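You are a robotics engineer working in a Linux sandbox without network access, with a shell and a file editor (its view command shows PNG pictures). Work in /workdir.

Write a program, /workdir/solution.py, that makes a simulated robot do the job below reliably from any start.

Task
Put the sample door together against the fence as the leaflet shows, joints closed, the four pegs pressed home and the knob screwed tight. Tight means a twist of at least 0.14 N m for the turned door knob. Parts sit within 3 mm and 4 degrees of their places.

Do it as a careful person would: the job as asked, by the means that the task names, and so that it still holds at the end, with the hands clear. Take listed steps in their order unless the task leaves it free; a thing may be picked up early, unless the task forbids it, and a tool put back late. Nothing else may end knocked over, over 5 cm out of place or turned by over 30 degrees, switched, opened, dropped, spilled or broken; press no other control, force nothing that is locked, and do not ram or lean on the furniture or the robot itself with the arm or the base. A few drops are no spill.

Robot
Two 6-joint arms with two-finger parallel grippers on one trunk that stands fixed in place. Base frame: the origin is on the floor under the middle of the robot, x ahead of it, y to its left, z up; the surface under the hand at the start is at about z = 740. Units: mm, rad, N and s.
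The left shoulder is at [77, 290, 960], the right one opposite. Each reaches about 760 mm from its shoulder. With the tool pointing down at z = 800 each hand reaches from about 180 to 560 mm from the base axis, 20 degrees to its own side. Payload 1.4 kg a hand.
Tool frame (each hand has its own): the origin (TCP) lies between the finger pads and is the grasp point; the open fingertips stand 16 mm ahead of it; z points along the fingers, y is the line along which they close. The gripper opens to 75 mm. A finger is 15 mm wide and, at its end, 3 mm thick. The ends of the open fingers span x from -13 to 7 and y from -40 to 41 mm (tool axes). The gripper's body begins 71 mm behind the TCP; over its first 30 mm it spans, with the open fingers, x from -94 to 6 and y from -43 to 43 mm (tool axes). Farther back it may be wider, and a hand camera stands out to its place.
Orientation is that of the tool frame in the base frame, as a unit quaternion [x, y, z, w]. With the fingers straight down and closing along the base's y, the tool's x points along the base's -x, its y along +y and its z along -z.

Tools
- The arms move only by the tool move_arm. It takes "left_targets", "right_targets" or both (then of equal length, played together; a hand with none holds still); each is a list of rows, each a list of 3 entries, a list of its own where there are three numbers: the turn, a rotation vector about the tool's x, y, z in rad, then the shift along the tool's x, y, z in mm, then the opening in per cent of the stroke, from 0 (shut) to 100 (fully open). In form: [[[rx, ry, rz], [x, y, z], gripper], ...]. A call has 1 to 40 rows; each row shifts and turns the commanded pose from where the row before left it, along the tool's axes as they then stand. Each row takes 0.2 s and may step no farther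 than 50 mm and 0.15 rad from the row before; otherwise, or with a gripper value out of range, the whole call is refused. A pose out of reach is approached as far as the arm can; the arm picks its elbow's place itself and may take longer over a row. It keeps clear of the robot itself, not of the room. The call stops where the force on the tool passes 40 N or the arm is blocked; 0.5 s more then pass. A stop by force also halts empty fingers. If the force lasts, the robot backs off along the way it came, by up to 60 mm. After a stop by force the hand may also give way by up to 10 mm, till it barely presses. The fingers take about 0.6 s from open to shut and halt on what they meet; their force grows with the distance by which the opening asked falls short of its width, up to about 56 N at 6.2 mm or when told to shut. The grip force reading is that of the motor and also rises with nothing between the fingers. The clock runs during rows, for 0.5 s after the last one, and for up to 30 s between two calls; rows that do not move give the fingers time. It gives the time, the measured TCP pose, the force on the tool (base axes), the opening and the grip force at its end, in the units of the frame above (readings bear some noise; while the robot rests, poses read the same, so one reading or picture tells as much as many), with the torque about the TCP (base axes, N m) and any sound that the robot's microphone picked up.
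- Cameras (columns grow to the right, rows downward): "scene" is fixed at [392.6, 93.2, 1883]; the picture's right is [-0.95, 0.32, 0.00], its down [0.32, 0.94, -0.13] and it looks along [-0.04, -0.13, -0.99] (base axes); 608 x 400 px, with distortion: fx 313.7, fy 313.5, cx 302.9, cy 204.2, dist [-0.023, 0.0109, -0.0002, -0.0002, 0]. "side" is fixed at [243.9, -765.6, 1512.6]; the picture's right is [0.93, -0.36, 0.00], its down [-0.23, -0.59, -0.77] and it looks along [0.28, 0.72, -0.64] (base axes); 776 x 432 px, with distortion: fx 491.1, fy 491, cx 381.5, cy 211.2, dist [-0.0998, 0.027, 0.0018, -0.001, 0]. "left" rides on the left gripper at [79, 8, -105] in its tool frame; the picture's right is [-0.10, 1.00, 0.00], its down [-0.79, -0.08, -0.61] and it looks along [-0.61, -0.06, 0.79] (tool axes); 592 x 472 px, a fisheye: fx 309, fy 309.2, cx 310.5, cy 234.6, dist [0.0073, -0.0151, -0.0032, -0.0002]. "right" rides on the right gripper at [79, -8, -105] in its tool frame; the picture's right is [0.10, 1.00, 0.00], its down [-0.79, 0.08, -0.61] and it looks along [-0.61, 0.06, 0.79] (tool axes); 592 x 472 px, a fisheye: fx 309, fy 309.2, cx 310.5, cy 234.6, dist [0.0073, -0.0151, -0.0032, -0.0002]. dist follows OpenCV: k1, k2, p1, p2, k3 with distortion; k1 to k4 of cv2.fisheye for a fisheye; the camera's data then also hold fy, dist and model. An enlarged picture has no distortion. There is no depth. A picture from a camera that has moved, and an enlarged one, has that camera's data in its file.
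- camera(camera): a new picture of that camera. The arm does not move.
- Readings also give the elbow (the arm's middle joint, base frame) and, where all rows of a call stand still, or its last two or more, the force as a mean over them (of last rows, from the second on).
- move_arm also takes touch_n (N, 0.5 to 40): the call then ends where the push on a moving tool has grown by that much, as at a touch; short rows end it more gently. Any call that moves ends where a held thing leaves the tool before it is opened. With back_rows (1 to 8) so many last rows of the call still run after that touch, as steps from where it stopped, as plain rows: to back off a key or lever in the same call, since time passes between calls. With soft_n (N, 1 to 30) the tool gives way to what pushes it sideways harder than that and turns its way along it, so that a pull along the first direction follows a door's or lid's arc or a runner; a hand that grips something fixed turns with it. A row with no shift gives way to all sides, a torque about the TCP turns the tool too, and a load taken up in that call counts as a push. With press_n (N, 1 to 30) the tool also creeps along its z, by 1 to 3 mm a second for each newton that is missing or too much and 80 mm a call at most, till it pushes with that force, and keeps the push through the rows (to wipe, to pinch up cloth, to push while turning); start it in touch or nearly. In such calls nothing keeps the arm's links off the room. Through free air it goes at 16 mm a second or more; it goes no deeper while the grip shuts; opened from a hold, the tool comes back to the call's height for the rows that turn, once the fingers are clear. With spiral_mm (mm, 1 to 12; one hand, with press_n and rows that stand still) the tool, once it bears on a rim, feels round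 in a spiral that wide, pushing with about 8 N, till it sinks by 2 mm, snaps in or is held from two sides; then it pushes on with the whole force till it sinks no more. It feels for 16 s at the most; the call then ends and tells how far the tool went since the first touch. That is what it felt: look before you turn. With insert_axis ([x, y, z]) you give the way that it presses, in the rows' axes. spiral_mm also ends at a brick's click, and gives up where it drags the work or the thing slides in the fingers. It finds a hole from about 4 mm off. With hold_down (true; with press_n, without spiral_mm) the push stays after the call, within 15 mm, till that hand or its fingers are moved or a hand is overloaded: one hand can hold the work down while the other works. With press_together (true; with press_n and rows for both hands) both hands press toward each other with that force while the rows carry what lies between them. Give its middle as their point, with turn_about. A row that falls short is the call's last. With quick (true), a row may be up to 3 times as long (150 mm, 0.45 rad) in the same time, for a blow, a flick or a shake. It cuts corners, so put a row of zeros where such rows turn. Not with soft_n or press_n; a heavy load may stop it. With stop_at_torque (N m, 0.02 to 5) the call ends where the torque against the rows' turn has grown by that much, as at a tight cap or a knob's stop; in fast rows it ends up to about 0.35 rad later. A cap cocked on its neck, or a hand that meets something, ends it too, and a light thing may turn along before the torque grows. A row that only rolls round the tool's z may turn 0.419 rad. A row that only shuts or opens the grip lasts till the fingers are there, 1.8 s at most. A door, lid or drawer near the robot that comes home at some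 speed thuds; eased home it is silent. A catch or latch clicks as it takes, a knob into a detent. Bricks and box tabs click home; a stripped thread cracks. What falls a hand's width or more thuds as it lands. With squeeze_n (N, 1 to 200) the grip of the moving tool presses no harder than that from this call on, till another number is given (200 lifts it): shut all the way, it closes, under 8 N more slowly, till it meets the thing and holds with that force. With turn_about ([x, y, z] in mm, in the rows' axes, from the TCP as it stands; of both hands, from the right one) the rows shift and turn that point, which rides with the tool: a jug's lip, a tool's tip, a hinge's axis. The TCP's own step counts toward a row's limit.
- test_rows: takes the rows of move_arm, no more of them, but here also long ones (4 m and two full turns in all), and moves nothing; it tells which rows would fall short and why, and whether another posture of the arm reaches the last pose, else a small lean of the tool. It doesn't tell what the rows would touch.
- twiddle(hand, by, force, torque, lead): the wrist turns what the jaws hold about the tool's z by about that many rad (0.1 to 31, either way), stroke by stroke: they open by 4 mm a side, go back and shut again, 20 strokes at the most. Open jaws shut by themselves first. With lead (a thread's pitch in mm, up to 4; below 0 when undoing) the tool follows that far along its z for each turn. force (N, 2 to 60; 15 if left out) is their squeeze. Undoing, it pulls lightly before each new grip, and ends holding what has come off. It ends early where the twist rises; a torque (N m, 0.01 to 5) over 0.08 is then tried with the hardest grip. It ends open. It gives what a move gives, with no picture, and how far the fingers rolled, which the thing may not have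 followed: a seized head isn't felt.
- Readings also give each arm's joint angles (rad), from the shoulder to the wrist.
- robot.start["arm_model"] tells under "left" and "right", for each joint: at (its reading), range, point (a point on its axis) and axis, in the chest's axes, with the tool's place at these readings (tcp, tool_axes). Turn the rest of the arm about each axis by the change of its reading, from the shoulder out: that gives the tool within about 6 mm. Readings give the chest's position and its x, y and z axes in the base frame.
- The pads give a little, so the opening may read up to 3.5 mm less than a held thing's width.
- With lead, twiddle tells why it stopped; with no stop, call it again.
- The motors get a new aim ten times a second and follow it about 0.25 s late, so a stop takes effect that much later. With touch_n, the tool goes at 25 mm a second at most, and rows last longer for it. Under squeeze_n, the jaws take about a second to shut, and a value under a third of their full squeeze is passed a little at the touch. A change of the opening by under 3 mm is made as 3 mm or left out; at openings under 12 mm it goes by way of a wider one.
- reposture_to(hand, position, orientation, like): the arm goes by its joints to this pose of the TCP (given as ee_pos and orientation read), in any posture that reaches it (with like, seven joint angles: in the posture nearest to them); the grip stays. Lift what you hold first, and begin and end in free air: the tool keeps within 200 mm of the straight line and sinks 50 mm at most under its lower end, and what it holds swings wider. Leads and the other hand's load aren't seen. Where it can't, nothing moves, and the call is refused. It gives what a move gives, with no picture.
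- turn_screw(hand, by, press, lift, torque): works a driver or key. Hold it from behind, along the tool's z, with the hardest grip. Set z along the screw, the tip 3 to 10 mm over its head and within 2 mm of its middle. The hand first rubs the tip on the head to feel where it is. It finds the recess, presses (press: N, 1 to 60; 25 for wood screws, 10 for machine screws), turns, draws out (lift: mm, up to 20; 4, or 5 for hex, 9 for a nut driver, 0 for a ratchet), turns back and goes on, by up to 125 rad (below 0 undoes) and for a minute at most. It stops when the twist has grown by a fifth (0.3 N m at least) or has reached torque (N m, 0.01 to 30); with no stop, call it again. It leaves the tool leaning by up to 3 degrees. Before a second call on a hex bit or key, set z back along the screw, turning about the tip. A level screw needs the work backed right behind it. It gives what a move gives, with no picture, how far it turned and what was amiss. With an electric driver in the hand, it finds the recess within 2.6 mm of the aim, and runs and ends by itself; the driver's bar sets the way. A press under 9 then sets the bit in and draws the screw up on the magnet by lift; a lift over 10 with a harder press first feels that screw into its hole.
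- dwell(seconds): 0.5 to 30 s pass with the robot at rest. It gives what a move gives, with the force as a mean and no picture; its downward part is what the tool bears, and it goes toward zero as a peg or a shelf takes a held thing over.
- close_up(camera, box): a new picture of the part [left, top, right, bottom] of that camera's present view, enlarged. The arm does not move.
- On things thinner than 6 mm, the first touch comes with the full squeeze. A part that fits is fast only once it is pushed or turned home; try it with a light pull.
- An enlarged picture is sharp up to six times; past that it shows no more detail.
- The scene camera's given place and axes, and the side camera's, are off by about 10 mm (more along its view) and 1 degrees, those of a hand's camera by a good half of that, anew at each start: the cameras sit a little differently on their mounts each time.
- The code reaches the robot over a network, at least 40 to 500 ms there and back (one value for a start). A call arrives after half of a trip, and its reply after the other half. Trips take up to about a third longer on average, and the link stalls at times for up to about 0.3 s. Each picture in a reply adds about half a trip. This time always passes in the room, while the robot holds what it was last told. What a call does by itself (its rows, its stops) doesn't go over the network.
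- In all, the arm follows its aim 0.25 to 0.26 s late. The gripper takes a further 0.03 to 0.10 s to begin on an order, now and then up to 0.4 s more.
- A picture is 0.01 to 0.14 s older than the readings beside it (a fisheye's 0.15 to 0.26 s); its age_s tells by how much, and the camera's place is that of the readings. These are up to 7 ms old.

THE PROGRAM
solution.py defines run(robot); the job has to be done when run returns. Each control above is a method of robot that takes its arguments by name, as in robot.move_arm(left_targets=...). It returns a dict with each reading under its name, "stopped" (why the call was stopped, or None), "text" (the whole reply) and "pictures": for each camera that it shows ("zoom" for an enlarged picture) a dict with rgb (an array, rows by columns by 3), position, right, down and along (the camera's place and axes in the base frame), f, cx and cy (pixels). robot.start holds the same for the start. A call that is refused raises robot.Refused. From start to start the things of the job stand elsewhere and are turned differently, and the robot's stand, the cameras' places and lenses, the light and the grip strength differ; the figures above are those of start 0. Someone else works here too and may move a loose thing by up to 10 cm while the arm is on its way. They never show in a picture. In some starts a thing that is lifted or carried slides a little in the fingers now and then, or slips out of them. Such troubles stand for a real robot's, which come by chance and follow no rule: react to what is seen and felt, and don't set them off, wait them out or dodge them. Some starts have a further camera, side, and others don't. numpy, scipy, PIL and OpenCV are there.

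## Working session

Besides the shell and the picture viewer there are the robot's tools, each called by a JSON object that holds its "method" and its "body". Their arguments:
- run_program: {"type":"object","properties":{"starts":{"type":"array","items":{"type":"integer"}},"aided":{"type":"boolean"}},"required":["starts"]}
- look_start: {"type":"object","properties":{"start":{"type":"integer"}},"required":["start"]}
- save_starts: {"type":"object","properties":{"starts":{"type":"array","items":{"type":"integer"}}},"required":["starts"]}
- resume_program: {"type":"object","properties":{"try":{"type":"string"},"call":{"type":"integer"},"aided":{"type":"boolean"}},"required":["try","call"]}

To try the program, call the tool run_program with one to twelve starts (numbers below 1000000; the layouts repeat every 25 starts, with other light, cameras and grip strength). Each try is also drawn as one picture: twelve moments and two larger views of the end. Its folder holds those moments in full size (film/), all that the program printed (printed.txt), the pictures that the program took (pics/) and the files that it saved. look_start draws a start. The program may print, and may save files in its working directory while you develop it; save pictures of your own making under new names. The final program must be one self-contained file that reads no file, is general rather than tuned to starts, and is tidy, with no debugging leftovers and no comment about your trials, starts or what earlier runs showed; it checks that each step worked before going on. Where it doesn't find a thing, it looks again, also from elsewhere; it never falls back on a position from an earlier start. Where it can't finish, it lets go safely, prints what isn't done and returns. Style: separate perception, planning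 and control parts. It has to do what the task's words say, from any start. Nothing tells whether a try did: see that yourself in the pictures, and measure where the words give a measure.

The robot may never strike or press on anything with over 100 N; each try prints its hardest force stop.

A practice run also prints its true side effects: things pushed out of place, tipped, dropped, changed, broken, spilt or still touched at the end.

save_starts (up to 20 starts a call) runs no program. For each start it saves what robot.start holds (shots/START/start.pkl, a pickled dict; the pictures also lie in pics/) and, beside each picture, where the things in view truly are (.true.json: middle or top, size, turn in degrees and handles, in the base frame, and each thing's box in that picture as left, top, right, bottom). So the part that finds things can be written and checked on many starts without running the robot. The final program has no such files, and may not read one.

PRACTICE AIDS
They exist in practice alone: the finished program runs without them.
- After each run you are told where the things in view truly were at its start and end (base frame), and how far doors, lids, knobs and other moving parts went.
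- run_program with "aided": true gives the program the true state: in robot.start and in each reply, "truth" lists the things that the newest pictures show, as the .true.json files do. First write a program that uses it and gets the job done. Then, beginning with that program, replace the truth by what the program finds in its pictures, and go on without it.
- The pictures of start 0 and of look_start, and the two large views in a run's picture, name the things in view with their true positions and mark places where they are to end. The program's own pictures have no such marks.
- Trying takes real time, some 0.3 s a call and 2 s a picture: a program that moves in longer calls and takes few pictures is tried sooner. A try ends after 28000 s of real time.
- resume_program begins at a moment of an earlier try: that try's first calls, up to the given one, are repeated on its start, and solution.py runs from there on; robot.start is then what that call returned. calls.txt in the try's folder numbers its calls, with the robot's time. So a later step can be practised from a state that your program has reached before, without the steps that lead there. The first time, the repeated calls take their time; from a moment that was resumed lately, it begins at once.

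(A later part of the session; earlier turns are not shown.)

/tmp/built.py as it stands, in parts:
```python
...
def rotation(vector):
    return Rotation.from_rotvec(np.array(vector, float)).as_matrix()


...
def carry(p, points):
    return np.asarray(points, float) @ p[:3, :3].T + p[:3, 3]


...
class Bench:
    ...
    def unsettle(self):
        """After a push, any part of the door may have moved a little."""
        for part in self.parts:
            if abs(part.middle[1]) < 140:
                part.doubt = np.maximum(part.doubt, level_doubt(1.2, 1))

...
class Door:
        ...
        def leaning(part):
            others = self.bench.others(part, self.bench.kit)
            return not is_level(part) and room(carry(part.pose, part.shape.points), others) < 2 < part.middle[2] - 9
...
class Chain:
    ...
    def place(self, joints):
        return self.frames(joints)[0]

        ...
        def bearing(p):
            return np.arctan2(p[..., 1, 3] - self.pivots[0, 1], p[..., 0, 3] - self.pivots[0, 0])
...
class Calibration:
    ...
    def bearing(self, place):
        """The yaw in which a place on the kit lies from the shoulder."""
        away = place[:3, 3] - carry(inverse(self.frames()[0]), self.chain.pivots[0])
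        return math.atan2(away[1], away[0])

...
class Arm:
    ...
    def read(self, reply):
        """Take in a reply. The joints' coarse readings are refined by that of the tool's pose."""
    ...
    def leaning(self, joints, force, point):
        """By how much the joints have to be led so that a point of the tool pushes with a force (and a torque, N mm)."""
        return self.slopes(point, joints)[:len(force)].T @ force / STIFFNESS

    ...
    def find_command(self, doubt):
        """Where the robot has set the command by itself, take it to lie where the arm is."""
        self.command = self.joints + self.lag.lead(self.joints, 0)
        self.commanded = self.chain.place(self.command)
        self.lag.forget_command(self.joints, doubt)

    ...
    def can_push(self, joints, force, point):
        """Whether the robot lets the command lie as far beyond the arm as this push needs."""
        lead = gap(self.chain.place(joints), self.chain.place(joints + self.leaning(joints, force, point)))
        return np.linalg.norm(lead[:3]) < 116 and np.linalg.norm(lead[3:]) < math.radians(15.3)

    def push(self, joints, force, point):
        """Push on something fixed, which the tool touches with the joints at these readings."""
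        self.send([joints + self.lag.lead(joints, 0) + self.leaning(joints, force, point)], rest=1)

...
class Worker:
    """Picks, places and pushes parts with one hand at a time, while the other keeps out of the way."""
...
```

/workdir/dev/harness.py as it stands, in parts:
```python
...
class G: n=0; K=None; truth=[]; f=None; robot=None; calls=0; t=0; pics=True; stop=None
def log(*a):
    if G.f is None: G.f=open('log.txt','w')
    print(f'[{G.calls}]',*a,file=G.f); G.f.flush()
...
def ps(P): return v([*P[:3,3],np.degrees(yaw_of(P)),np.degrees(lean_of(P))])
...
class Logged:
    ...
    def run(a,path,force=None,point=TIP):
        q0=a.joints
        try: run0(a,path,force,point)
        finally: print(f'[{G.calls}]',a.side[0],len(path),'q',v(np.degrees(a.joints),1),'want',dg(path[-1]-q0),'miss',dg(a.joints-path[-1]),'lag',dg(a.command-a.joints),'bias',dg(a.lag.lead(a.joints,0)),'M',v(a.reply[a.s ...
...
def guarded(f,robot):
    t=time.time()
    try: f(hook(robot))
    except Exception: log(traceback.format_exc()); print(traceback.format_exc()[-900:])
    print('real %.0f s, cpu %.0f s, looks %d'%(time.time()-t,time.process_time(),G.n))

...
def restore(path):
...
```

{"method": "run_program", "body": {"starts": [101,103,108,112,113,115,119,102,104,105,106,123], "aided": true}}

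```text
start 101: the program ran to its end; ended at 1470 s after 757 calls; force stops 0; side effects: none; picture: runs/037_start101/film.png
truly, at the start (base frame, mm): tongued stile middle [344.0, -275.0, 771.0], turned 90.0 degrees; tenoned rail middle [500.0, -185.0, 766.0], turned -90.0 degrees; tenoned rail middle [500.0, -260.0, 766.0], turned -90.0 degrees; tongued board middle [288.0, 405.0, 755.0], turned 83.0 degrees; tongued board middle [424.0, 325.0, 766.0], turned -90.0 degrees; tongued board middle [498.0, 325.0, 766.0], turned -90.0 degrees; tongued board middle [572.0, 325.0, 766.0], turned -90.0 degrees; walnut peg middle [465.0, -355.0, 776.0], turned 0.0 degrees; walnut peg middle [503.0, -355.0, 776.0], turned 0.0 degrees; walnut peg middle [541.0, -355.0, 776.0], turned 0.0 degrees; walnut peg middle [579.0, -355.0, 776.0], turned 0.0 degrees; turned door knob middle [447.0, -310.0, 771.0], turned 170.0 degrees; sample door kit board middle [460.0, 20.0, 755.0], turned -90.0 degrees; grooved stile middle [572.0, 20.0, 766.0], turned -90.0 degrees
truly, at the end (base frame, mm): tongued stile middle [393.0, 21.0, 771.0], turned 90.0 degrees; tenoned rail middle [481.0, 131.0, 766.0], turned 90.0 degrees; tenoned rail middle [481.0, -91.0, 766.0], turned -90.0 degrees; tongued board middle [538.0, 20.0, 766.0], turned -90.0 degrees; tongued board middle [502.0, 20.0, 766.0], turned -90.0 degrees; tongued board middle [466.0, 21.0, 766.0], turned -90.0 degrees; tongued board middle [430.0, 21.0, 766.0], turned -90.0 degrees; walnut peg middle [567.0, -90.0, 777.0], turned 33.0 degrees; walnut peg middle [567.0, 130.0, 777.0], turned 62.0 degrees; walnut peg middle [396.0, -89.0, 777.0], turned 41.0 degrees; walnut peg middle [396.0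, 131.0, 777.0], turned 59.0 degrees; turned door knob middle [390.0, 21.0, 789.0], turned -34.0 degrees
While laying board 4: the left arm can't reach [ 94. 350.  22.].
The door is finished.
real 2275 s, cpu 162 s, looks 177

start 103: the program ran to its end; ended at 1534 s after 834 calls; force stops 0; side effects: none; picture: runs/037_start103/film.png
truly, at the start (base frame, mm): tongued stile middle [375.0, -282.0, 771.0], turned 88.0 degrees; tenoned rail middle [550.0, -185.0, 766.0], turned -90.0 degrees; tenoned rail middle [550.0, -260.0, 766.0], turned -90.0 degrees; tongued board middle [381.0, 306.0, 766.0], turned 117.0 degrees; tongued board middle [479.0, 373.0, 766.0], turned -90.0 degrees; tongued board middle [548.0, 325.0, 766.0], turned -90.0 degrees; tongued board middle [622.0, 325.0, 766.0], turned -90.0 degrees; walnut peg middle [515.0, -355.0, 776.0], turned 0.0 degrees; walnut peg middle [553.0, -355.0, 776.0], turned 0.0 degrees; walnut peg middle [591.0, -355.0, 776.0], turned 0.0 degrees; walnut peg middle [629.0, -355.0, 776.0], turned 0.0 degrees; turned door knob middle [446.0, -312.0, 771.0], turned -101.0 degrees; sample door kit board middle [510.0, 20.0, 755.0], turned -90.0 degrees; grooved stile middle [622.0, 20.0, 766.0], turned -90.0 degrees
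truly, at the end (base frame, mm): tongued stile middle [443.0, 19.0, 771.0], turned 90.0 degrees; tenoned rail middle [531.0, 130.0, 766.0], turned 90.0 degrees; tenoned rail middle [531.0, -92.0, 766.0], turned -90.0 degrees; tongued board middle [588.0, 19.0, 766.0], turned -90.0 degrees; tongued board middle [552.0, 19.0, 766.0], turned -90.0 degrees; tongued board middle [516.0, 19.0, 766.0], turned -90.0 degrees; tongued board middle [480.0, 19.0, 766.0], turned -90.0 degrees; walnut peg middle [616.0, -90.0, 778.0], turned 79.0 degrees; walnut peg middle [543.0, -165.0, 761.0], turned 78.0 degrees; walnut peg middle [591.0, -355.0, 776.0], turned 0.0 degrees; walnut peg middle [629.0, -355.0, 776.0], turned 0.0 degrees; turned door knob middle [446.0, -312.0, 771.0], turned -100.0 degrees
While pressing peg 1 home: the peg hasn't snapped in.
While pressing peg 1 home: the right hand is held back by [ -7.  -2. -12.] mm.
While pressing peg 1 home: the right hand is held back by [ -7.  -3. -14.] mm.
While pressing peg 1 home: the right hand is held back by [-3. -2. -4.] mm.
While pressing peg 1 home: the right hand is held back by [ -6.  -1. -13.] mm.
While pressing peg 1 home: the right hand is held back by [ -6.  -1. -14.] mm.
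While pressing peg 1 home: the right hand is held back by [ -7.  -2. -14.] mm.
While pressing peg 1 home: the right hand is held back by [ -6.  -1. -14.] mm.
While pressing peg 1 home: the right hand is held back by [ -8.  -2. -14.] mm.
Not done: pressing peg 1 home and the steps after it.
real 2445 s, cpu 227 s, looks 202

start 108: the program ran to its end; ended at 1378 s after 823 calls; force stops 0; side effects: none; picture: runs/037_start108/film.png
truly, at the start (base frame, mm): tongued stile middle [394.0, -375.0, 771.0], turned 90.0 degrees; tenoned rail middle [550.0, -285.0, 766.0], turned -90.0 degrees; tenoned rail middle [550.0, -360.0, 766.0], turned -90.0 degrees; tongued board middle [352.0, -65.0, 763.0], turned -73.0 degrees; tongued board middle [474.0, 225.0, 766.0], turned -90.0 degrees; tongued board middle [548.0, 225.0, 766.0], turned -90.0 degrees; tongued board middle [622.0, 225.0, 766.0], turned -90.0 degrees; walnut peg middle [515.0, -455.0, 776.0], turned 0.0 degrees; walnut peg middle [553.0, -455.0, 776.0], turned 0.0 degrees; walnut peg middle [591.0, -455.0, 776.0], turned 0.0 degrees; walnut peg middle [629.0, -455.0, 776.0], turned 0.0 degrees; turned door knob middle [472.0, -463.0, 771.0], turned 116.0 degrees; sample door kit board middle [510.0, -80.0, 755.0], turned -90.0 degrees; grooved stile middle [622.0, -80.0, 766.0], turned -90.0 degrees
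truly, at the end (base frame, mm): tongued stile middle [443.0, -80.0, 771.0], turned 90.0 degrees; tenoned rail middle [531.0, 31.0, 766.0], turned 90.0 degrees; tenoned rail middle [531.0, -191.0, 766.0], turned -90.0 degrees; tongued board middle [588.0, -79.0, 766.0], turned -90.0 degrees; tongued board middle [552.0, -79.0, 766.0], turned -90.0 degrees; tongued board middle [516.0, -79.0, 766.0], turned -90.0 degrees; tongued board middle [480.0, -79.0, 766.0], turned -90.0 degrees; walnut peg middle [616.0, -189.0, 778.0], turned 9.0 degrees; walnut peg middle [545.0, -255.0, 761.0], turned -85.0 degrees; walnut peg middle [524.0, -263.0, 774.0], turned 18.0 degrees; walnut peg middle [629.0, -455.0, 776.0], turned 0.0 degrees; turned door knob middle [472.0, -463.0, 771.0], turned 116.0 degrees
While clearing the board out of the way: there is no free place for the board.
While laying the left rail: the right arm stopped short: stopped in row 6 (right hand): the held thing left the tool; the commanded pose is now the measured one.
While laying the left rail: the left arm stopped short: stopped in row 7 (left hand): the held thing left the tool; the commanded pose is now the measured one.
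While pressing peg 1 home: the peg hasn't snapped in.
While pressing peg 1 home: the right hand is held back by [ -8.  -2. -16.] mm.
While pressing peg 1 home: the right hand is held back by [ -9.  -1. -16.] mm.
While pressing peg 1 home: the right hand is held back by [ -7.  -1. -16.] mm.
While pressing peg 1 home: the right hand is held back by [ -8.  -2. -15.] mm.
While pressing peg 1 home: the right hand is held back by [ -8.  -2. -15.] mm.
While pressing peg 1 home: the right hand is held back by [ -5.  -1. -14.] mm.
While pressing peg 1 home: the right hand is held back by [-12.  -1. -15.] mm.
While pressing peg 1 home: the right hand is held back by [ -5.  -3. -15.] mm.
Not done: pressing peg 1 home and the steps after it.
real 2199 s, cpu 228 s, looks 190

start 112: the program ran to its end; ended at 1576 s after 822 calls; force stops 0; side effects: none; picture: runs/037_start112/film.png
truly, at the start (base frame, mm): tongued stile middle [348.0, -283.0, 767.0], turned -79.0 degrees; tenoned rail middle [550.0, -135.0, 766.0], turned -90.0 degrees; tenoned rail middle [550.0, -210.0, 766.0], turned -90.0 degrees; tongued board middle [400.0, 375.0, 766.0], turned -90.0 degrees; tongued board middle [453.0, 413.0, 766.0], turned -90.0 degrees; tongued board middle [548.0, 375.0, 766.0], turned -90.0 degrees; tongued board middle [622.0, 375.0, 766.0], turned -90.0 degrees; walnut peg middle [515.0, -305.0, 776.0], turned 0.0 degrees; walnut peg middle [553.0, -305.0, 776.0], turned 0.0 degrees; walnut peg middle [591.0, -305.0, 776.0], turned 0.0 degrees; walnut peg middle [629.0, -305.0, 776.0], turned 0.0 degrees; turned door knob middle [483.0, -267.0, 771.0], turned -60.0 degrees; sample door kit board middle [510.0, 70.0, 755.0], turned -90.0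 degrees; grooved stile middle [622.0, 70.0, 766.0], turned -90.0 degrees
truly, at the end (base frame, mm): tongued stile middle [442.0, 69.0, 771.0], turned 90.0 degrees; tenoned rail middle [531.0, 181.0, 766.0], turned 90.0 degrees; tenoned rail middle [531.0, -41.0, 766.0], turned -89.0 degrees; tongued board middle [588.0, 70.0, 766.0], turned -90.0 degrees; tongued board middle [552.0, 69.0, 766.0], turned -90.0 degrees; tongued board middle [516.0, 69.0, 766.0], turned -90.0 degrees; tongued board middle [480.0, 69.0, 766.0], turned -90.0 degrees; walnut peg middle [617.0, -40.0, 778.0], turned 21.0 degrees; walnut peg middle [505.0, -112.0, 774.0], turned 159.0 degrees; walnut peg middle [591.0, -305.0, 776.0], turned 0.0 degrees; walnut peg middle [629.0, -305.0, 776.0], turned 0.0 degrees; turned door knob middle [483.0, -267.0, 771.0], turned -60.0 degrees
While laying the tongued stile: there is no free place for the tongued stile.
While pressing peg 1 home: the peg hasn't snapped in.
While pressing peg 1 home: the right hand is held back by [ -5.  -3. -14.] mm.
While pressing peg 1 home: the right hand is held back by [ -7.  -2. -13.] mm.
While pressing peg 1 home: the right hand is held back by [ -8.  -2. -14.] mm.
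While pressing peg 1 home: the right hand is held back by [ -4.  -1. -14.] mm.
While pressing peg 1 home: the right hand is held back by [ -4.  -2. -14.] mm.
While pressing peg 1 home: the right hand is held back by [ -6.  -2. -15.] mm.
While pressing peg 1 home: the right hand is held back by [ -5.  -1. -14.] mm.
While pressing peg 1 home: the right hand is held back by [ -5.  -1. -13.] mm.
Not done: pressing peg 1 home and the steps after it.
real 2438 s, cpu 236 s, looks 194

start 113: the program ran to its end; ended at 1624 s after 771 calls; force stops 0; side effects: none; picture: runs/037_start113/film.png
truly, at the start (base frame, mm): tongued stile middle [320.0, -318.0, 771.0], turned -99.0 degrees; tenoned rail middle [500.0, -185.0, 766.0], turned -90.0 degrees; tenoned rail middle [561.0, -282.0, 766.0], turned -72.0 degrees; tongued board middle [309.0, 417.0, 765.0], turned -120.0 degrees; tongued board middle [424.0, 325.0, 766.0], turned -90.0 degrees; tongued board middle [498.0, 325.0, 766.0], turned -90.0 degrees; tongued board middle [572.0, 325.0, 766.0], turned -90.0 degrees; walnut peg middle [465.0, -355.0, 776.0], turned 0.0 degrees; walnut peg middle [503.0, -355.0, 776.0], turned 0.0 degrees; walnut peg middle [541.0, -355.0, 776.0], turned 0.0 degrees; walnut peg middle [579.0, -355.0, 776.0], turned 0.0 degrees; turned door knob middle [410.0, -364.0, 771.0], turned 155.0 degrees; sample door kit board middle [460.0, 20.0, 755.0], turned -90.0 degrees; grooved stile middle [572.0, 20.0, 766.0], turned -90.0 degrees
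truly, at the end (base frame, mm): tongued stile middle [393.0, 21.0, 771.0], turned 90.0 degrees; tenoned rail middle [481.0, -90.0, 766.0], turned -90.0 degrees; tenoned rail middle [481.0, 132.0, 766.0], turned 90.0 degrees; tongued board middle [430.0, 21.0, 766.0], turned -90.0 degrees; tongued board middle [538.0, 21.0, 766.0], turned -90.0 degrees; tongued board middle [502.0, 21.0, 766.0], turned -90.0 degrees; tongued board middle [466.0, 21.0, 766.0], turned -90.0 degrees; walnut peg middle [567.0, -90.0, 777.0], turned 34.0 degrees; walnut peg middle [567.0, 130.0, 777.0], turned 129.0 degrees; walnut peg middle [396.0, -89.0, 777.0], turned 40.0 degrees; walnut peg middle [396.0, 131.0, 777.0], turned 63.0 degrees; turned door knob middle [390.0, 21.0, 789.0], turned -34.0 degrees
The door is finished.
real 2432 s, cpu 143 s, looks 178

start 115: the program ran to its end; ended at 1972 s after 937 calls; force stops 0; side effects: none; picture: runs/037_start115/film.png
truly, at the start (base frame, mm): tongued stile middle [394.0, -275.0, 771.0], turned 90.0 degrees; tenoned rail middle [550.0, -185.0, 766.0], turned -90.0 degrees; tenoned rail middle [550.0, -260.0, 766.0], turned -90.0 degrees; tongued board middle [333.0, 236.0, 749.0], turned -91.0 degrees; tongued board middle [474.0, 325.0, 766.0], turned -90.0 degrees; tongued board middle [548.0, 325.0, 766.0], turned -90.0 degrees; tongued board middle [622.0, 325.0, 766.0], turned -90.0 degrees; walnut peg middle [515.0, -355.0, 776.0], turned 0.0 degrees; walnut peg middle [553.0, -355.0, 776.0], turned 0.0 degrees; walnut peg middle [591.0, -355.0, 776.0], turned 0.0 degrees; walnut peg middle [629.0, -355.0, 776.0], turned 0.0 degrees; turned door knob middle [460.0, -364.0, 771.0],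 turned -177.0 degrees; sample door kit board middle [510.0, 20.0, 755.0], turned -90.0 degrees; grooved stile middle [622.0, 20.0, 766.0], turned -90.0 degrees
truly, at the end (base frame, mm): tongued stile middle [443.0, 21.0, 771.0], turned 90.0 degrees; tenoned rail middle [532.0, 132.0, 766.0], turned 90.0 degrees; tenoned rail middle [532.0, -90.0, 766.0], turned -90.0 degrees; tongued board middle [588.0, 21.0, 766.0], turned -90.0 degrees; tongued board middle [552.0, 22.0, 766.0], turned -90.0 degrees; tongued board middle [516.0, 22.0, 766.0], turned -90.0 degrees; tongued board middle [480.0, 22.0, 766.0], turned -90.0 degrees; walnut peg middle [617.0, -89.0, 777.0], turned 32.0 degrees; walnut peg middle [617.0, 131.0, 777.0], turned 89.0 degrees; walnut peg middle [446.0, -89.0, 777.0], turned 38.0 degrees; walnut peg middle [446.0, 131.0, 777.0], turned 62.0 degrees; turned door knob middle [440.0, 21.0, 789.0], turned 116.0 degrees
While screwing the knob tight: the right arm stopped short: stopped in row 5 (right hand): the held thing left the tool; the commanded pose is now the measured one.
The door is finished.
real 2909 s, cpu 227 s, looks 219

start 119: the program ran to its end; ended at 1707 s after 987 calls; force stops 0; side effects: none; picture: runs/037_start119/film.png
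truly, at the start (base frame, mm): tongued stile middle [366.0, -415.0, 771.0], turned 78.0 degrees; tenoned rail middle [550.0, -235.0, 766.0], turned -90.0 degrees; tenoned rail middle [548.0, -338.0, 766.0], turned 88.0 degrees; tongued board middle [400.0, 275.0, 766.0], turned -90.0 degrees; tongued board middle [474.0, 275.0, 766.0], turned -90.0 degrees; tongued board middle [548.0, 275.0, 766.0], turned -90.0 degrees; tongued board middle [622.0, 275.0, 766.0], turned -90.0 degrees; walnut peg middle [515.0, -405.0, 776.0], turned 0.0 degrees; walnut peg middle [553.0, -405.0, 776.0], turned 0.0 degrees; walnut peg middle [591.0, -405.0, 776.0], turned 0.0 degrees; walnut peg middle [629.0, -405.0, 776.0], turned 0.0 degrees; turned door knob middle [460.0, -405.0, 771.0], turned 0.0 degrees; sample door kit board middle [510.0, -30.0, 755.0], turned -90.0 degrees; grooved stile middle [622.0, -30.0, 766.0], turned -90.0 degrees
truly, at the end (base frame, mm): tongued stile middle [442.0, -33.0, 771.0], turned 90.0 degrees; tenoned rail middle [531.0, 80.0, 766.0], turned 91.0 degrees; tenoned rail middle [531.0, -142.0, 766.0], turned -89.0 degrees; tongued board middle [587.0, -30.0, 766.0], turned -90.0 degrees; tongued board middle [551.0, -31.0, 766.0], turned -90.0 degrees; tongued board middle [515.0, -32.0, 766.0], turned -90.0 degrees; tongued board middle [479.0, -32.0, 766.0], turned -90.0 degrees; walnut peg middle [617.0, -140.0, 777.0], turned 31.0 degrees; walnut peg middle [616.0, 80.0, 778.0], turned 106.0 degrees; walnut peg middle [529.0, 150.0, 775.0], turned 117.0 degrees; walnut peg middle [629.0, -405.0, 776.0], turned 0.0 degrees; turned door knob middle [460.0, -405.0, 771.0], turned 0.0 degrees
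While laying the right rail: the right arm can't reach [  38. -308.   67.].
While laying the tongued stile: the right hand is held back by [-1. -1. -5.] mm.
While pressing peg 2 home: the peg hasn't snapped in.
While pressing peg 2 home: the left hand is held back by [ -6.   4. -15.] mm.
While pressing peg 2 home: the left hand is held back by [ -5.   2. -15.] mm.
While pressing peg 2 home: the left hand is held back by [ -7.   2. -15.] mm.
While pressing peg 2 home: the left hand is held back by [ -6.   1. -15.] mm.
While pressing peg 2 home: the left hand is held back by [-4.  2. -4.] mm.
While pressing peg 2 home: the left hand is held back by [ -6.   1. -15.] mm.
While pressing peg 2 home: the left hand is held back by [ -4.   1. -15.] mm.
While pressing peg 2 home: the left hand is held back by [ -6.   2. -15.] mm.
Not done: pressing peg 2 home and the steps after it.
real 2769 s, cpu 255 s, looks 232

start 102: the program ran to its end; ended at 1264 s after 563 calls; force stops 0; side effects: none; picture: runs/037_start102/film.png
truly, at the start (base frame, mm): tongued stile middle [364.0, -322.0, 771.0], turned -94.0 degrees; tenoned rail middle [550.0, -235.0, 766.0], turned -90.0 degrees; tenoned rail middle [550.0, -310.0, 766.0], turned -90.0 degrees; tongued board middle [391.0, 231.0, 766.0], turned -82.0 degrees; tongued board middle [474.0, 275.0, 766.0], turned -90.0 degrees; tongued board middle [548.0, 275.0, 766.0], turned -90.0 degrees; tongued board middle [622.0, 275.0, 766.0], turned -90.0 degrees; walnut peg middle [515.0, -405.0, 776.0], turned 0.0 degrees; walnut peg middle [553.0, -405.0, 776.0], turned 0.0 degrees; walnut peg middle [591.0, -405.0, 776.0], turned 0.0 degrees; walnut peg middle [629.0, -405.0, 776.0], turned 0.0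 degrees; turned door knob middle [431.0, -370.0, 771.0], turned -124.0 degrees; sample door kit board middle [510.0, -30.0, 755.0], turned -90.0 degrees; grooved stile middle [622.0, -30.0, 766.0], turned -90.0 degrees
truly, at the end (base frame, mm): tongued stile middle [443.0, -30.0, 771.0], turned 90.0 degrees; tenoned rail middle [531.0, 81.0, 766.0], turned 90.0 degrees; tenoned rail middle [531.0, -141.0, 766.0], turned -90.0 degrees; tongued board middle [588.0, -29.0, 766.0], turned -90.0 degrees; tongued board middle [552.0, -30.0, 766.0], turned -90.0 degrees; tongued board middle [516.0, -31.0, 766.0], turned -90.0 degrees; tongued board middle [480.0, -30.0, 766.0], turned -90.0 degrees; walnut peg middle [617.0, -140.0, 777.0], turned 30.0 degrees; walnut peg middle [617.0, 80.0, 778.0], turned 115.0 degrees; walnut peg middle [591.0, -405.0, 776.0], turned 0.0 degrees; walnut peg middle [629.0, -405.0, 776.0], turned 0.0 degrees; turned door knob middle [431.0, -370.0, 771.0], turned -124.0 degrees
While pressing peg 2 home: the peg hasn't snapped in.
While pressing peg 2 home: the peg isn't where it was.
While pressing peg 2 home: the peg isn't where it was.
While pressing peg 2 home: the peg isn't where it was.
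While pressing peg 2 home: the peg isn't where it was.
While pressing peg 2 home: the peg isn't where it was.
While pressing peg 2 home: the peg isn't where it was.
While pressing peg 2 home: the peg isn't where it was.
While pressing peg 2 home: the peg isn't where it was.
Not done: pressing peg 2 home and the steps after it.
real 1813 s, cpu 222 s, looks 126

start 104: the program ran to its end; ended at 1190 s after 499 calls; force stops 0; side effects: none; picture: runs/037_start104/film.png
truly, at the start (base frame, mm): tongued stile middle [387.0, -305.0, 771.0], turned 86.0 degrees; tenoned rail middle [550.0, -185.0, 766.0], turned -90.0 degrees; tenoned rail middle [563.0, -274.0, 766.0], turned -106.0 degrees; tongued board middle [400.0, 325.0, 766.0], turned -90.0 degrees; tongued board middle [474.0, 325.0, 766.0], turned -90.0 degrees; tongued board middle [548.0, 325.0, 766.0], turned -90.0 degrees; tongued board middle [622.0, 325.0, 766.0], turned -90.0 degrees; walnut peg middle [515.0, -355.0, 776.0], turned 0.0 degrees; walnut peg middle [553.0, -355.0, 776.0], turned 0.0 degrees; walnut peg middle [591.0, -355.0, 776.0], turned 0.0 degrees; walnut peg middle [629.0, -355.0, 776.0], turned 0.0 degrees; turned door knob middle [481.0, -354.0, 771.0], turned -86.0 degrees
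truly, at the end (base frame, mm): tongued stile middle [443.0, 20.0, 771.0], turned 90.0 degrees; tenoned rail middle [531.0, -91.0, 766.0], turned -90.0 degrees; tenoned rail middle [531.0, 131.0, 766.0], turned 90.0 degrees; tongued board middle [588.0, 20.0, 766.0], turned -90.0 degrees; tongued board middle [552.0, 20.0, 766.0], turned -90.0 degrees; tongued board middle [516.0, 20.0, 766.0], turned -90.0 degrees; tongued board middle [480.0, 21.0, 766.0], turned -90.0 degrees; walnut peg middle [616.0, -90.0, 778.0], turned 28.0 degrees; walnut peg middle [553.0, -355.0, 776.0], turned 0.0 degrees; walnut peg middle [591.0, -355.0, 776.0], turned 0.0 degrees; walnut peg middle [629.0, -355.0, 776.0], turned 0.0 degrees; turned door knob middle [481.0, -354.0, 771.0], turned -86.0 degrees
While pressing peg 1 home: the peg hasn't snapped in.
While pressing peg 1 home: the peg isn't where it was.
While pressing peg 1 home: the peg isn't where it was.
While pressing peg 1 home: the peg isn't where it was.
While pressing peg 1 home: the peg isn't where it was.
While pressing peg 1 home: the peg isn't where it was.
While pressing peg 1 home: the peg isn't where it was.
While pressing peg 1 home: the peg isn't where it was.
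While pressing peg 1 home: the peg isn't where it was.
Not done: pressing peg 1 home and the steps after it.
real 1635 s, cpu 208 s, looks 110

start 105: the program ran to its end; ended at 1596 s after 701 calls; force stops 0; side effects: none; picture: runs/037_start105/film.png
truly, at the start (base frame, mm): tongued stile middle [344.0, -425.0, 771.0], turned 90.0 degrees; tenoned rail middle [500.0, -335.0, 766.0], turned -90.0 degrees; tenoned rail middle [604.0, -425.0, 766.0], turned 106.0 degrees; tongued board middle [314.0, 223.0, 766.0], turned -75.0 degrees; tongued board middle [424.0, 175.0, 766.0], turned -90.0 degrees; tongued board middle [490.0, 156.0, 766.0], turned -93.0 degrees; tongued board middle [572.0, 175.0, 766.0], turned -90.0 degrees; walnut peg middle [465.0, -505.0, 776.0], turned 0.0 degrees; walnut peg middle [503.0, -505.0, 776.0], turned 0.0 degrees; walnut peg middle [541.0, -505.0, 776.0], turned 0.0 degrees; walnut peg middle [579.0, -505.0, 776.0], turned 0.0 degrees; turned door knob middle [429.0, -444.0, 771.0], turned -123.0 degrees; sample door kit board middle [460.0, -130.0, 755.0], turned -90.0 degrees; grooved stile middle [572.0, -130.0, 766.0], turned -90.0 degrees
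truly, at the end (base frame, mm): tongued stile middle [393.0, -131.0, 771.0], turned 90.0 degrees; tenoned rail middle [481.0, -242.0, 766.0], turned -90.0 degrees; tenoned rail middle [481.0, -20.0, 766.0], turned 90.0 degrees; tongued board middle [430.0, -131.0, 766.0], turned -90.0 degrees; tongued board middle [538.0, -131.0, 766.0], turned -90.0 degrees; tongued board middle [502.0, -131.0, 766.0], turned -90.0 degrees; tongued board middle [466.0, -131.0, 766.0], turned -90.0 degrees; walnut peg middle [567.0, -241.0, 777.0], turned 33.0 degrees; walnut peg middle [567.0, -21.0, 777.0], turned 49.0 degrees; walnut peg middle [396.0, -241.0, 777.0], turned 30.0 degrees; walnut peg middle [396.0, -21.0, 777.0], turned 57.0 degrees; turned door knob middle [390.0, -131.0, 789.0], turned 38.0 degrees
truly, parts that move: brown carton left top flap turns from 90 (shut) to 0 (open) degrees: 0 at the start, 0 to 0 on the way, 0 at the end; brown carton left wall turns from 90 (shut) to 0 (open) degrees: 2 at the start, 2 to 2 on the way, 2 at the end; brown carton left bottom flap turns from 90 (shut) to 0 (open) degrees: 0 at the start, 0 to 0 on the way, 0 at the end; brown carton front bottom flap turns from 90 (shut) to 0 (open) degrees: 0 at the start, 0 to 0 on the way, 0 at the end
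While pushing board 2 home: the right arm stopped short: stopped in row 4 (right hand): the arm was blocked (hand on something outside); the commanded pose is now the measured one.
The door is finished.
real 2309 s, cpu 130 s, looks 153

start 106: the program ran to its end; ended at 729 s after 364 calls; force stops 0; side effects: none; picture: runs/037_start106/film.png
truly, at the start (base frame, mm): tongued stile middle [344.0, -325.0, 771.0], turned 90.0 degrees; tenoned rail middle [500.0, -235.0, 766.0], turned -90.0 degrees; tenoned rail middle [500.0, -310.0, 766.0], turned -90.0 degrees; tongued board middle [354.0, 177.0, 766.0], turned -96.0 degrees; tongued board middle [424.0, 275.0, 766.0], turned -90.0 degrees; tongued board middle [498.0, 275.0, 766.0], turned -90.0 degrees; tongued board middle [572.0, 275.0, 766.0], turned -90.0 degrees; walnut peg middle [465.0, -405.0, 776.0], turned 0.0 degrees; walnut peg middle [503.0, -405.0, 776.0], turned 0.0 degrees; walnut peg middle [541.0, -405.0, 776.0], turned 0.0 degrees; walnut peg middle [579.0, -405.0, 776.0], turned 0.0 degrees; turned door knob middle [422.0, -364.0, 771.0], turned -117.0 degrees; sample door kit board middle [460.0, -30.0, 755.0], turned -90.0 degrees; grooved stile middle [572.0, -30.0, 766.0], turned -90.0 degrees
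truly, at the end (base frame, mm): tongued stile middle [344.0, -325.0, 771.0], turned 90.0 degrees; tenoned rail middle [342.0, -40.0, 766.0], turned 135.0 degrees; tenoned rail middle [497.0, -199.0, 766.0], turned -45.0 degrees; tongued board middle [461.0, -79.0, 766.0], turned -46.0 degrees; tongued board middle [435.0, -104.0, 766.0], turned -46.0 degrees; tongued board middle [410.0, -130.0, 766.0], turned -46.0 degrees; tongued board middle [420.0, 153.0, 766.0], turned 1.0 degrees; walnut peg middle [465.0, -405.0, 776.0], turned 0.0 degrees; walnut peg middle [503.0, -405.0, 776.0], turned 0.0 degrees; walnut peg middle [541.0, -405.0, 776.0], turned 0.0 degrees; walnut peg middle [579.0, -405.0, 776.0], turned 0.0 degrees; turned door knob middle [422.0, -364.0, 771.0], turned -116.0 degrees
While laying board 4: the kit doesn't show as expected in the left camera.
While clearing the grooved stile out of the way: no hand can take the grooved stile.
While clearing the grooved stile out of the way: no hand can take the grooved stile.
While clearing the grooved stile out of the way: no hand can take the grooved stile.
While clearing the grooved stile out of the way: no hand can take the grooved stile.
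While clearing the grooved stile out of the way: no hand can take the grooved stile.
While clearing the grooved stile out of the way: no hand can take the grooved stile.
While clearing the grooved stile out of the way: no hand can take the grooved stile.
While clearing the grooved stile out of the way: no hand can take the grooved stile.
While clearing the grooved stile out of the way: no hand can take the grooved stile.
Not done: clearing the grooved stile out of the way and the steps after it.
real 1106 s, cpu 139 s, looks 83

start 123: the program ran to its end; ended at 919 s after 472 calls; force stops 0; side effects: none; picture: runs/037_start123/film.png
truly, at the start (base frame, mm): tongued stile middle [344.0, -225.0, 771.0], turned 90.0 degrees; tenoned rail middle [500.0, -135.0, 766.0], turned -90.0 degrees; tenoned rail middle [566.0, -228.0, 766.0], turned -95.0 degrees; tongued board middle [316.0, 431.0, 766.0], turned -127.0 degrees; tongued board middle [424.0, 375.0, 766.0], turned -90.0 degrees; tongued board middle [498.0, 375.0, 766.0], turned -90.0 degrees; tongued board middle [559.0, 332.0, 766.0], turned -88.0 degrees; walnut peg middle [465.0, -305.0, 776.0], turned 0.0 degrees; walnut peg middle [503.0, -305.0, 776.0], turned 0.0 degrees; walnut peg middle [541.0, -305.0, 776.0], turned 0.0 degrees; walnut peg middle [579.0, -305.0, 776.0], turned 0.0 degrees; turned door knob middle [426.0, -340.0, 771.0], turned -166.0 degrees; sample door kit board middle [460.0, 70.0, 755.0], turned -90.0 degrees; grooved stile middle [572.0, 70.0, 766.0], turned -90.0 degrees
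truly, at the end (base frame, mm): tongued stile middle [392.0, 70.0, 771.0], turned 90.0 degrees; tenoned rail middle [481.0, -42.0, 766.0], turned -90.0 degrees; tenoned rail middle [481.0, 181.0, 766.0], turned 90.0 degrees; tongued board middle [429.0, 70.0, 766.0], turned -90.0 degrees; tongued board middle [537.0, 70.0, 766.0], turned -90.0 degrees; tongued board middle [501.0, 69.0, 766.0], turned -90.0 degrees; tongued board middle [465.0, 69.0, 766.0], turned -90.0 degrees; walnut peg middle [567.0, -40.0, 778.0], turned 30.0 degrees; walnut peg middle [503.0, -305.0, 776.0], turned 0.0 degrees; walnut peg middle [541.0, -305.0, 776.0], turned 0.0 degrees; walnut peg middle [579.0, -305.0, 776.0], turned 0.0 degrees; turned door knob middle [426.0, -340.0, 771.0], turned -166.0 degrees
While pressing peg 1 home: the peg hasn't snapped in.
While pressing peg 1 home: the peg isn't where it was.
While pressing peg 1 home: the peg isn't where it was.
While pressing peg 1 home: the right arm stopped short: out of reach.
While pressing peg 1 home: the right arm stopped short: out of reach.
While pressing peg 1 home: the right arm stopped short: out of reach.
While pressing peg 1 home: the right arm stopped short: out of reach.
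While pressing peg 1 home: the right arm stopped short: out of reach.
While pressing peg 1 home: the right arm stopped short: out of reach.
Not done: pressing peg 1 home and the steps after it.
real 1371 s, cpu 140 s, looks 104
```

```bash
cd /workdir; for s in 101 113 115 105 103 108 112 119 102 104 123; do echo "== $s"; grep -E "push f|heard|=====.*peg" runs/037_start$s/log.txt | sed -E 's/ F\([^)]*\)//; s/\[[0-9]+\] //; s/push f\(([^)]*)\) load \([^ ]+ [^ ]+ ([^ ]+) .*/\1>\2/; s/===== pressing (peg .).*/\n\1:/; s/move_arm.*snap.*/SNAP/; s/-0 /0 /g' | tr '\n' '|' | sed 's/||/\n/g; s/^|//' | awk 'length>10' | cut -c1-420 | head -5; done
```

```text
== 101
peg 1:|0 0 -9>1.0|1 0 -12>0.1|SNAP|1 0 -15>-2.0|0 0 0>1.0
peg 2:|0 0 -9>2.6|1 0 -12>2.1|1 0 -15>1.7|2 -1 -18>1.5|3 -1 -21>1.4|5 -1 -24>1.7|6 -2 -27>1.5|SNAP|9 -3 -30>0.5|0 0 0>2.6
peg 3:|0 0 -9>3.0|1 0 -12>2.6|1 0 -15>2.3|SNAP|1 0 -18>1.0|0 0 0>2.6
peg 4:|0 0 -9>1.5|0 0 -12>1.0|SNAP|0 1 -15>-0.2|0 0 0>2.3|
== 113
peg 1:|0 0 -9>1.6|1 0 -12>0.7|1 0 -15>-0.2|SNAP|2 1 -18>-1.6|0 0 0>1.8
peg 2:|0 0 -9>1.7|1 0 -12>1.0|1 0 -15>-0.1|SNAP|3 -1 -18>-1.4|0 0 0>1.8
peg 3:|0 0 -9>2.4|SNAP|1 0 -12>1.1|0 0 0>2.0
peg 4:|SNAP|0 0 -9>0.1|0 0 0>1.7|
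== 115
peg 1:|0 0 -9>-0.1|1 0 -12>-0.9|3 1 -15>-1.4|6 2 -18>-2.2|SNAP|8 3 -21>-4.0|0 0 0>0.5
peg 2:|0 0 -9>1.4|1 0 -12>0.0|3 -1 -15>-0.1|SNAP|5 -2 -18>-1.5|0 0 0>1.9
peg 3:|0 0 -9>3.7|1 0 -12>3.2|1 0 -15>2.6|1 0 -18>2.0|2 1 -21>1.6|3 2 -24>1.2|SNAP|5 3 -27>0.1|0 0 0>3.0
peg 4:|0 0 -9>2.3|0 0 -12>1.0|1 2 -15>0.6|SNAP|2 3 -18>-1.2|0 0 0>2.1|
== 105
peg 1:|0 0 -9>2.1|1 0 -12>1.1|1 0 -15>0.5|1 0 -18>-0.3|SNAP|2 0 -21>-1.7|0 0 0>2.1|0 0 -9>-0.4|1 0 -12>-1.5|3 1 -15>-1.8|5 3 -18>-2.4|SNAP|7 4 -21>-3.4|0 0 0>0.4
peg 3:|0 0 -9>3.4|1 0 -12>3.0|1 0 -15>2.4|1 0 -18>2.1|SNAP|1 0 -21>0.7|0 0 0>2.7
peg 4:|0 0 -9>1.7|0 0 -12>0.9|1 0 -15>-0.2|SNAP|2 2 -18>-1.0|0 0 0>1.7|
== 103
peg 1:|0 0 -9>1.4|2 1 -12>0.2|4 2 -15>-0.4|6 2 -18>-1.6|9 3 -21>-2.2|12 5 -24>-2.8|12 5 -24>-2.8|0 0 0>2.9
== 108
peg 1:|0 0 -9>2.3|1 0 -12>2.0|1 0 -15>1.4|4 1 -18>1.2|5 1 -21>0.8|8 2 -24>0.2|11 2 -27>-0.2|13 2 -30>-0.9|13 0 -28>-0.2|12 4 -28>-0.4|8 2 -24>-0.4|13 2 -30>-0.8|0 0 0>2.4
== 112
peg 1:|0 0 -9>-0.2|2 1 -12>-1.5|4 2 -15>-2.3|6 3 -18>-3.3|10 5 -21>-4.0|0 0 0>1.8|
== 119
peg 1:|0 0 -9>0.2|1 0 -12>-0.9|3 1 -15>-2.1|5 2 -18>-2.5|8 2 -21>-2.8|SNAP|10 3 -24>-4.3|0 0 0>0.1
peg 2:|0 0 -9>1.5|1 0 -12>0.7|3 -1 -15>0.0|5 -2 -18>-0.9|8 -3 -21>-1.3|11 -4 -24>-1.7|14 -5 -27>-1.9|11 -4 -24>-1.7|0 0 0>1.8
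== 102
peg 1:|0 0 -9>0.8|1 0 -12>-0.2|SNAP|3 1 -15>-1.5|0 0 0>1.8
peg 2:|0 0 -9>1.1|1 0 -12>0.3|3 -1 -15>-0.1|4 -2 -18>-0.7|7 -3 -21>-1.0|10 -4 -24>-1.8|14 -6 -27>-2.4|13 -8 -28>-2.4|15 -4 -28>-2.6|10 -4 -24>-2.5|0 0 0>2.3
== 104
peg 1:|0 0 -9>-0.1|2 1 -12>-1.4|4 2 -15>-2.0|7 3 -18>-2.5|9 3 -21>-3.6|12 5 -24>-4.0|12 5 -24>-4.0|0 0 0>1.3
== 123
peg 1:|0 0 -9>-0.2|1 0 -12>-1.9|2 1 -15>-2.8|4 2 -18>-3.3|6 3 -21>-4.2|8 5 -24>-4.9|11 6 -27>-6.0|15 8 -30>-6.6|13 5 -28>-6.5|11 9 -28>-6.1|8 5 -24>-5.9|15 8 -30>-6.4|0 0 0>0.6|
```

```bash
cd /workdir; n=$(grep -n "hasn't snapped\|push f(0.* 0 0)" runs/037_start103/log.txt | head -1 | cut -d: -f1); tail -n +$n runs/037_start103/log.txt | grep -v DOOR | sed -E 's/ F\([^)]*\)//' | cut -c1-210 | head -42; echo; n=$(grep -n "push f(0.* 0 0)" runs/037_start104/log.txt | head -1 | cut -d: -f1); tail -n +$n runs/037_start104/log.txt | grep -v DOOR | cut -c1-420 | head -12
```

```text
[458] push f(0 0 0) load (108.0 -110.1 2.9 21.3 0.2)
[460] line (96.6 -115.4 68.8 22.4 35.5) err (-0.6 -0.5 -0.8 -0.1 0.1 -0.1)
[461] look #121 r (97.0 -114.9 69.0 22.5 35.6) sh 0.88/471 d(-0.2 -0.0 -0.6 -0.0 0.1 -0.0) n1 | peg (106.6 -110.6 2.6 0.0 0.0) 0.92/25 T(0.4 -0.4 0.9 121.0 0.0)
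[464] swing r (-323.2 -506.4 231.0 -58.7 1.7) err (-0.5 0.9 -0.7 -0.1 -0.4 -1.4)
[468] survey grooved(112.9 -0.8 0.0 -0.2 0.0) peg(42.7 -375.2 2.0 -0.0 0.0) peg(80.8 -375.2 2.0 0.0 0.0) peg(118.8 -375.4 2.0 0.0 0.0) knob(-64.2 -332.5 0.0 0.0 0.0) rail(21.6 -111.5 -0.0 -0.2 0.0) rail(22.3 11
[468] fetch peg right grip (-11.9 0.0 37.8 -0.0 35.0) open 24 final True
[468] fetch peg right grip (-11.9 0.0 37.8 -0.0 35.0) open 24 final True
[469] swing r (30.9 -373.8 67.8 -6.7 35.0) err (1.6 4.0 -2.9 -0.2 0.4 1.1)
[470] look #122 r (29.1 -377.7 71.5 -7.7 35.4) sh 0.81/600 d(-0.2 0.1 0.7 0.1 -0.0 0.0) n1 | peg (43.1 -375.2 2.0 0.0 0.0) 0.93/76 T(-0.1 0.2 -0.5 90.0 0.0)
[470] inspect peg (43.1 -375.2 2.0 0.0 0.0)
[472] line (31.3 -373.9 61.8 -6.7 35.0) err (-0.7 1.6 -1.9 0.0 0.5 0.2)
[473] look #123 r (31.5 -375.9 63.5 -6.9 35.4) sh 0.81/594 d(-0.5 -0.5 -0.3 -0.0 0.1 -0.0) n1 | peg (43.2 -375.2 2.0 0.1 0.0) 0.87/75 T(-0.2 0.2 -0.5 90.0 0.0)
[474] line (31.4 -373.8 39.8 -6.7 35.0) err (-0.2 0.5 0.9 -0.1 -0.0 0.0)
[476] look #124 r (31.7 -374.0 39.1 -6.7 35.0) sh 0.81/453 d(0.3 -0.2 0.5 -0.1 -0.1 0.0) n1 | peg (43.6 -375.2 2.5 -6.7 0.2) 0.80/15 T(-0.6 0.2 0.0 93.0 0.0)
[476] pick peg opening 6.5 force 52.5
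[477] line (31.7 -374.0 59.1 -6.7 35.0) err (1.0 -0.2 2.6 -0.1 -0.3 -0.2) load (42.4 -374.9 19.8 -6.4 0.3)
[478] line (30.7 -373.8 87.7 -6.4 34.7) err (1.1 -0.7 0.9 -0.1 -0.2 -0.2) load (41.2 -374.1 50.1 -6.3 0.5)
[479] swing r (95.5 -115.2 87.6 21.2 34.9) err (-2.2 2.3 -1.5 -0.0 -0.3 0.3)
[480] look #125 r (98.0 -118.3 88.8 20.8 34.7) sh 0.89/478 d(0.3 -0.8 -0.4 0.1 0.0 -0.2) n1 | peg (108.8 -113.8 52.0 20.8 0.3) 1.00/52 T(-0.9 -0.2 0.5 121.0 1.0)
[481] line (95.5 -115.3 60.2 21.3 34.9) err (-7.3 0.5 -12.7 -0.4 1.5 0.3) load (114.7 -111.0 36.5 21.0 1.5)
[482] look #126 r (103.2 -116.1 73.4 21.0 36.5) sh 0.88/455 d(0.4 -0.3 0.6 0.1 -0.1 -0.1) n1 | peg (114.6 -111.5 35.9 20.9 1.6) 0.84/55 T(-2.1 -1.4 1.6 125.0 5.0)
[490] settle TROUBLE the right hand is held back by [ -7.  -2. -12.] mm
[492] line (104.3 -113.3 88.7 20.7 36.0) err (3.8 0.2 7.5 0.1 -1.4 -0.3) load (110.4 -108.5 43.3 20.9 1.2)
[493] look #127 r (100.5 -114.3 80.4 20.8 34.6) sh 0.87/460 d(0.0 -0.7 -0.8 -0.0 0.1 -0.1) n1 | peg (110.4 -109.3 42.4 20.8 1.3) 0.98/55 T(-1.6 -0.4 1.1 125.0 7.0)
[494] line (100.5 -114.3 89.0 20.8 34.6) err (2.9 -0.1 5.1 -0.1 -0.9 0.1) load (106.9 -109.1 45.9 -9.3 2.0)
[495] swing r (12.7 -188.4 88.9 47.3 34.9) err (4.6 -2.0 4.8 -0.1 -1.4 0.1)
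[496] look #128 r (8.7 -186.2 84.0 47.1 34.1) sh 0.79/979 d(0.6 0.3 -0.2 0.0 -0.1 -0.1) n1 | peg (15.2 -177.8 45.8 17.0 1.4) 1.00/57 T(-0.6 -1.2 1.7 151.0 8.0)
[497] line (12.7 -188.3 43.5 47.3 34.9) err (-0.0 1.1 -0.5 0.1 -0.2 -0.1) load (19.9 -181.1 6.0 17.4 0.2)
[498] look #129 r (13.0 -189.1 44.4 47.4 34.7) sh 0.77/502 d(0.3 0.3 0.3 -0.0 -0.0 -0.1) n1 | peg (20.1 -180.8 6.3 17.3 0.3) 1.00/56 T(-1.2 -1.2 1.2 151.0 7.0)
[499] settle 1x left (2.0 1.6 1.3 0.2 -0.4 -0.4)
[500] look #130 r (12.2 -189.5 40.1 47.7 34.5) sh 0.75/465 d(-0.1 -0.1 -0.2 -0.0 0.0 -0.0) n1 | peg (19.2 -181.3 1.9 17.6 0.5) 1.00/56 T(-1.3 -1.8 1.6 152.0 7.0)
[501] dip 2.5 -> (18.6 -181.4 0.6 17.6 0.6)
[502] dip 1.5 -> (18.6 -181.3 0.5 17.6 0.6)
[504] line (11.3 -189.7 67.9 47.7 34.3) err (-0.5 0.2 3.1 -0.0 -0.0 0.0)
[505] look #131 r (12.4 -190.0 64.9 47.7 34.4) sh 0.76/780 d(0.6 -0.1 0.1 0.0 -0.1 -0.0) n1 | peg (18.0 -182.0 -0.0 17.6 0.0) 0.68/115 T(-1.0 -2.0 0.5 152.0 2.0)
[506] swing r (-323.1 -506.0 230.8 -58.6 1.7) err (-5.4 6.9 -6.9 1.9 1.2 -0.1)
[510] survey grooved(113.2 -0.6 0.0 -0.2 0.0) peg(80.8 -375.2 2.0 0.0 0.0) peg(118.8 -375.4 2.0 0.0 0.0) knob(-64.3 -332.3 0.0 0.0 0.0) rail(21.8 -111.3 -0.0 -0.2 0.0) rail(22.5 110.7 0.0 179.8 0.0) board(76.2 
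[510] fetch peg right grip (-11.9 0.0 37.8 -0.0 35.0) open 24 final True
[510] fetch peg right grip (-11.9 0.0 37.8 -0.0 35.0) open 24 final True
[511] swing r (4.8 -187.3 67.8 16.9 35.0) err (-0.5 4.6 -0.5 -0.6 -0.3 1.6)
[512] look #132 r (5.4 -192.6 68.3 15.2 34.9) sh 0.82/873 d(0.1 -0.7 -0.1 0.0 0.0 -0.1) n1 | peg (16.6 -184.6 -0.0 17.6 0.0) 0.86/111 T(-0.6 -0.4 -0.5 152.0 0.0)
[512] inspect peg (16.6 -184.6 -0.0 17.6 0.0)

[410] push f(0 0 0) F(-2.7 -0.4 -0.1) load (108.5 -109.0 1.3 21.1 0.4)
[412] line (95.2 -114.4 68.8 21.0 35.3) err (-0.4 -0.5 -1.2 -0.1 -0.1 0.0) F(0.4 -0.2 -1.2)
[413] look #100 r (95.7 -114.2 69.7 20.9 35.2) sh 0.89/482 d(0.0 -0.4 -0.4 -0.1 0.0 0.0) n1 | peg (106.6 -109.9 2.5 0.0 0.0) 0.97/34 
[416] swing r (-328.7 -508.3 231.6 -58.8 4.0) err (-0.1 -0.5 0.3 -0.3 0.2 -1.3)
[420] survey grooved(112.8 0.1 0.0 -0.2 0.0) peg(42.8 -375.2 2.0 0.0 0.0) peg(80.9 -375.3 2.0 0.0 0.0) peg(118.8 -375.2 2.0 0.0 0.0) knob(-29.1 -374.5 -0.0 -0.0 0.0) rail(21.4 -110.6 -0.0 -0.2 0.0) rail(22.3 111.4 0.0 179.8 0.0) board(75.8 0.2 0.0 -0.2 0.0) board(39.8 0.4 -0.0 -0.2 0.0) board(3.8 0.5 -0.0 -0.2 0.0) board(-32.2 0.6 -0.0 -0.2 0.0) tongued(-71.5 2.0 0.0 0.0 0.0) peg(-220.0 -81.2 -13.0 90.7 90.0)
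[421] swing l (-111.0 2.0 68.0 0.0 32.0) err (-3.4 -1.0 0.2 0.4 0.1 -0.4)
[422] look #101 l (-107.4 3.1 67.5 0.4 32.1) sh 0.81/1507 d(0.2 0.0 -0.3 0.0 -0.0 -0.0) n1 | tongued (-70.9 1.2 0.0 -0.0 0.0) 0.85/403 
[422] inspect tongued stile (-70.9 1.2 0.0 -0.0 0.0)
[424] line (-110.4 1.2 21.5 -0.0 32.0) err (0.1 -0.8 0.5 0.1 0.2 -0.3) F(-0.6 0.2 0.9)
[425] line (-103.5 2.0 21.5 -0.0 32.0) err (4.1 2.7 0.3 -0.3 -0.4 0.6) F(-2.3 1.7 0.1)
[426] line (-106.7 2.0 21.5 -0.0 32.0) err (-2.5 3.3 -1.0 0.8 0.4 -0.5) F(-6.4 -4.6 -0.8) f(8 0 0)
[427] line (-110.0 -1.6 25.5 0.5 32.0) err (-1.8 -3.6 0.0 -0.0 -0.2 -0.2) F(0.4 0.6 -1.5)
```

```bash
cd /workdir; for s in 123 108 112 104 103; do grep -m1 "===== pressing peg 1" runs/037_start$s/log.txt; done; cat > dev/exp_press.py <<'E'
import sys; sys.path.insert(0,'/workdir/dev')
from harness import *
import lib
def raw(arm,commands,**opt):
    rows=[arm.row(arm.chain.place(c)) for c in commands]; arm.command=commands[-1]
    r=arm.robot.move_arm(**{arm.side+'_targets':rows},**opt); arm.read(r)
    bad=r['stopped'] or any('out of reach' in k for k in r)
    if bad: arm.find_command(2*FRICTION_LAG)
    return bad
def press(self,arm,snaps):
    joints,point=arm.joints,carry(arm.hold,(0,0,(THICKNESS-PEG_SEAT)/2)); R=rotation((0,0,arm.calibration.bearing(arm.load)))
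    base=joints+arm.lag.lead(joints,0); last=NO_FORCE
    for force in range(9,37,3):
        p=next((q for q in (R@(s,0,-1)*force for s in np.arange(0.05,0.26,0.05)) if arm.can_push(joints,q,point)),None)
        if arm.snaps==snaps and p is not None: arm.push(joints,p,point); last=p
    for force in range(int(-last[2])+4,70,4):
        if arm.snaps!=snaps: break
        peak=R@(0.2,0,-1)*force; a=arm.command; b=base+arm.leaning(joints,peak,point); pre=base+arm.leaning(joints,last,point)
        def steps(a,b):
            g=gap(arm.chain.place(a),arm.chain.place(b)); n=int(max(np.linalg.norm(g[:3])/140,np.linalg.norm(g[3:])/.42))+1
            return list(np.linspace(a,b,n+1)[1:])
        lead=gap(arm.chain.place(joints),arm.chain.place(b)); t=G.t
        bad=raw(arm,[*steps(a,b),b,*steps(b,pre),pre],quick=True)
        log('BLOW',force,'lead %.0f mm %.1f deg'%(np.linalg.norm(lead[:3]),np.degrees(np.linalg.norm(lead[3:]))),'dt %.1f'%(G.t-t),'F',arm.reply[arm.side+'_wrist_force'],'load',ps(arm.load),'SNAP' if arm.snaps!=snaps else '')
        if bad: arm.push(joints,last,point)
    arm.push(joints,NO_FORCE,point); self.bench.unsettle()
Worker.press=press
def go(robot,table):
    k=[t for t in robot.start.get('truth',[])]
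    def f(r):
        j=restore(table); G.stop=lambda j,st:'knob' in st[0] or j.tries['trouble']>0
        j.run()
    guarded(f,robot)
E
```

```text
[362] ===== pressing peg 1 home t=711 real=1107
[436] ===== pressing peg 1 home t=801 real=1191
[434] ===== pressing peg 1 home t=880 real=1301
[374] ===== pressing peg 1 home t=820 real=1168
[423] ===== pressing peg 1 home t=831 real=1290
```

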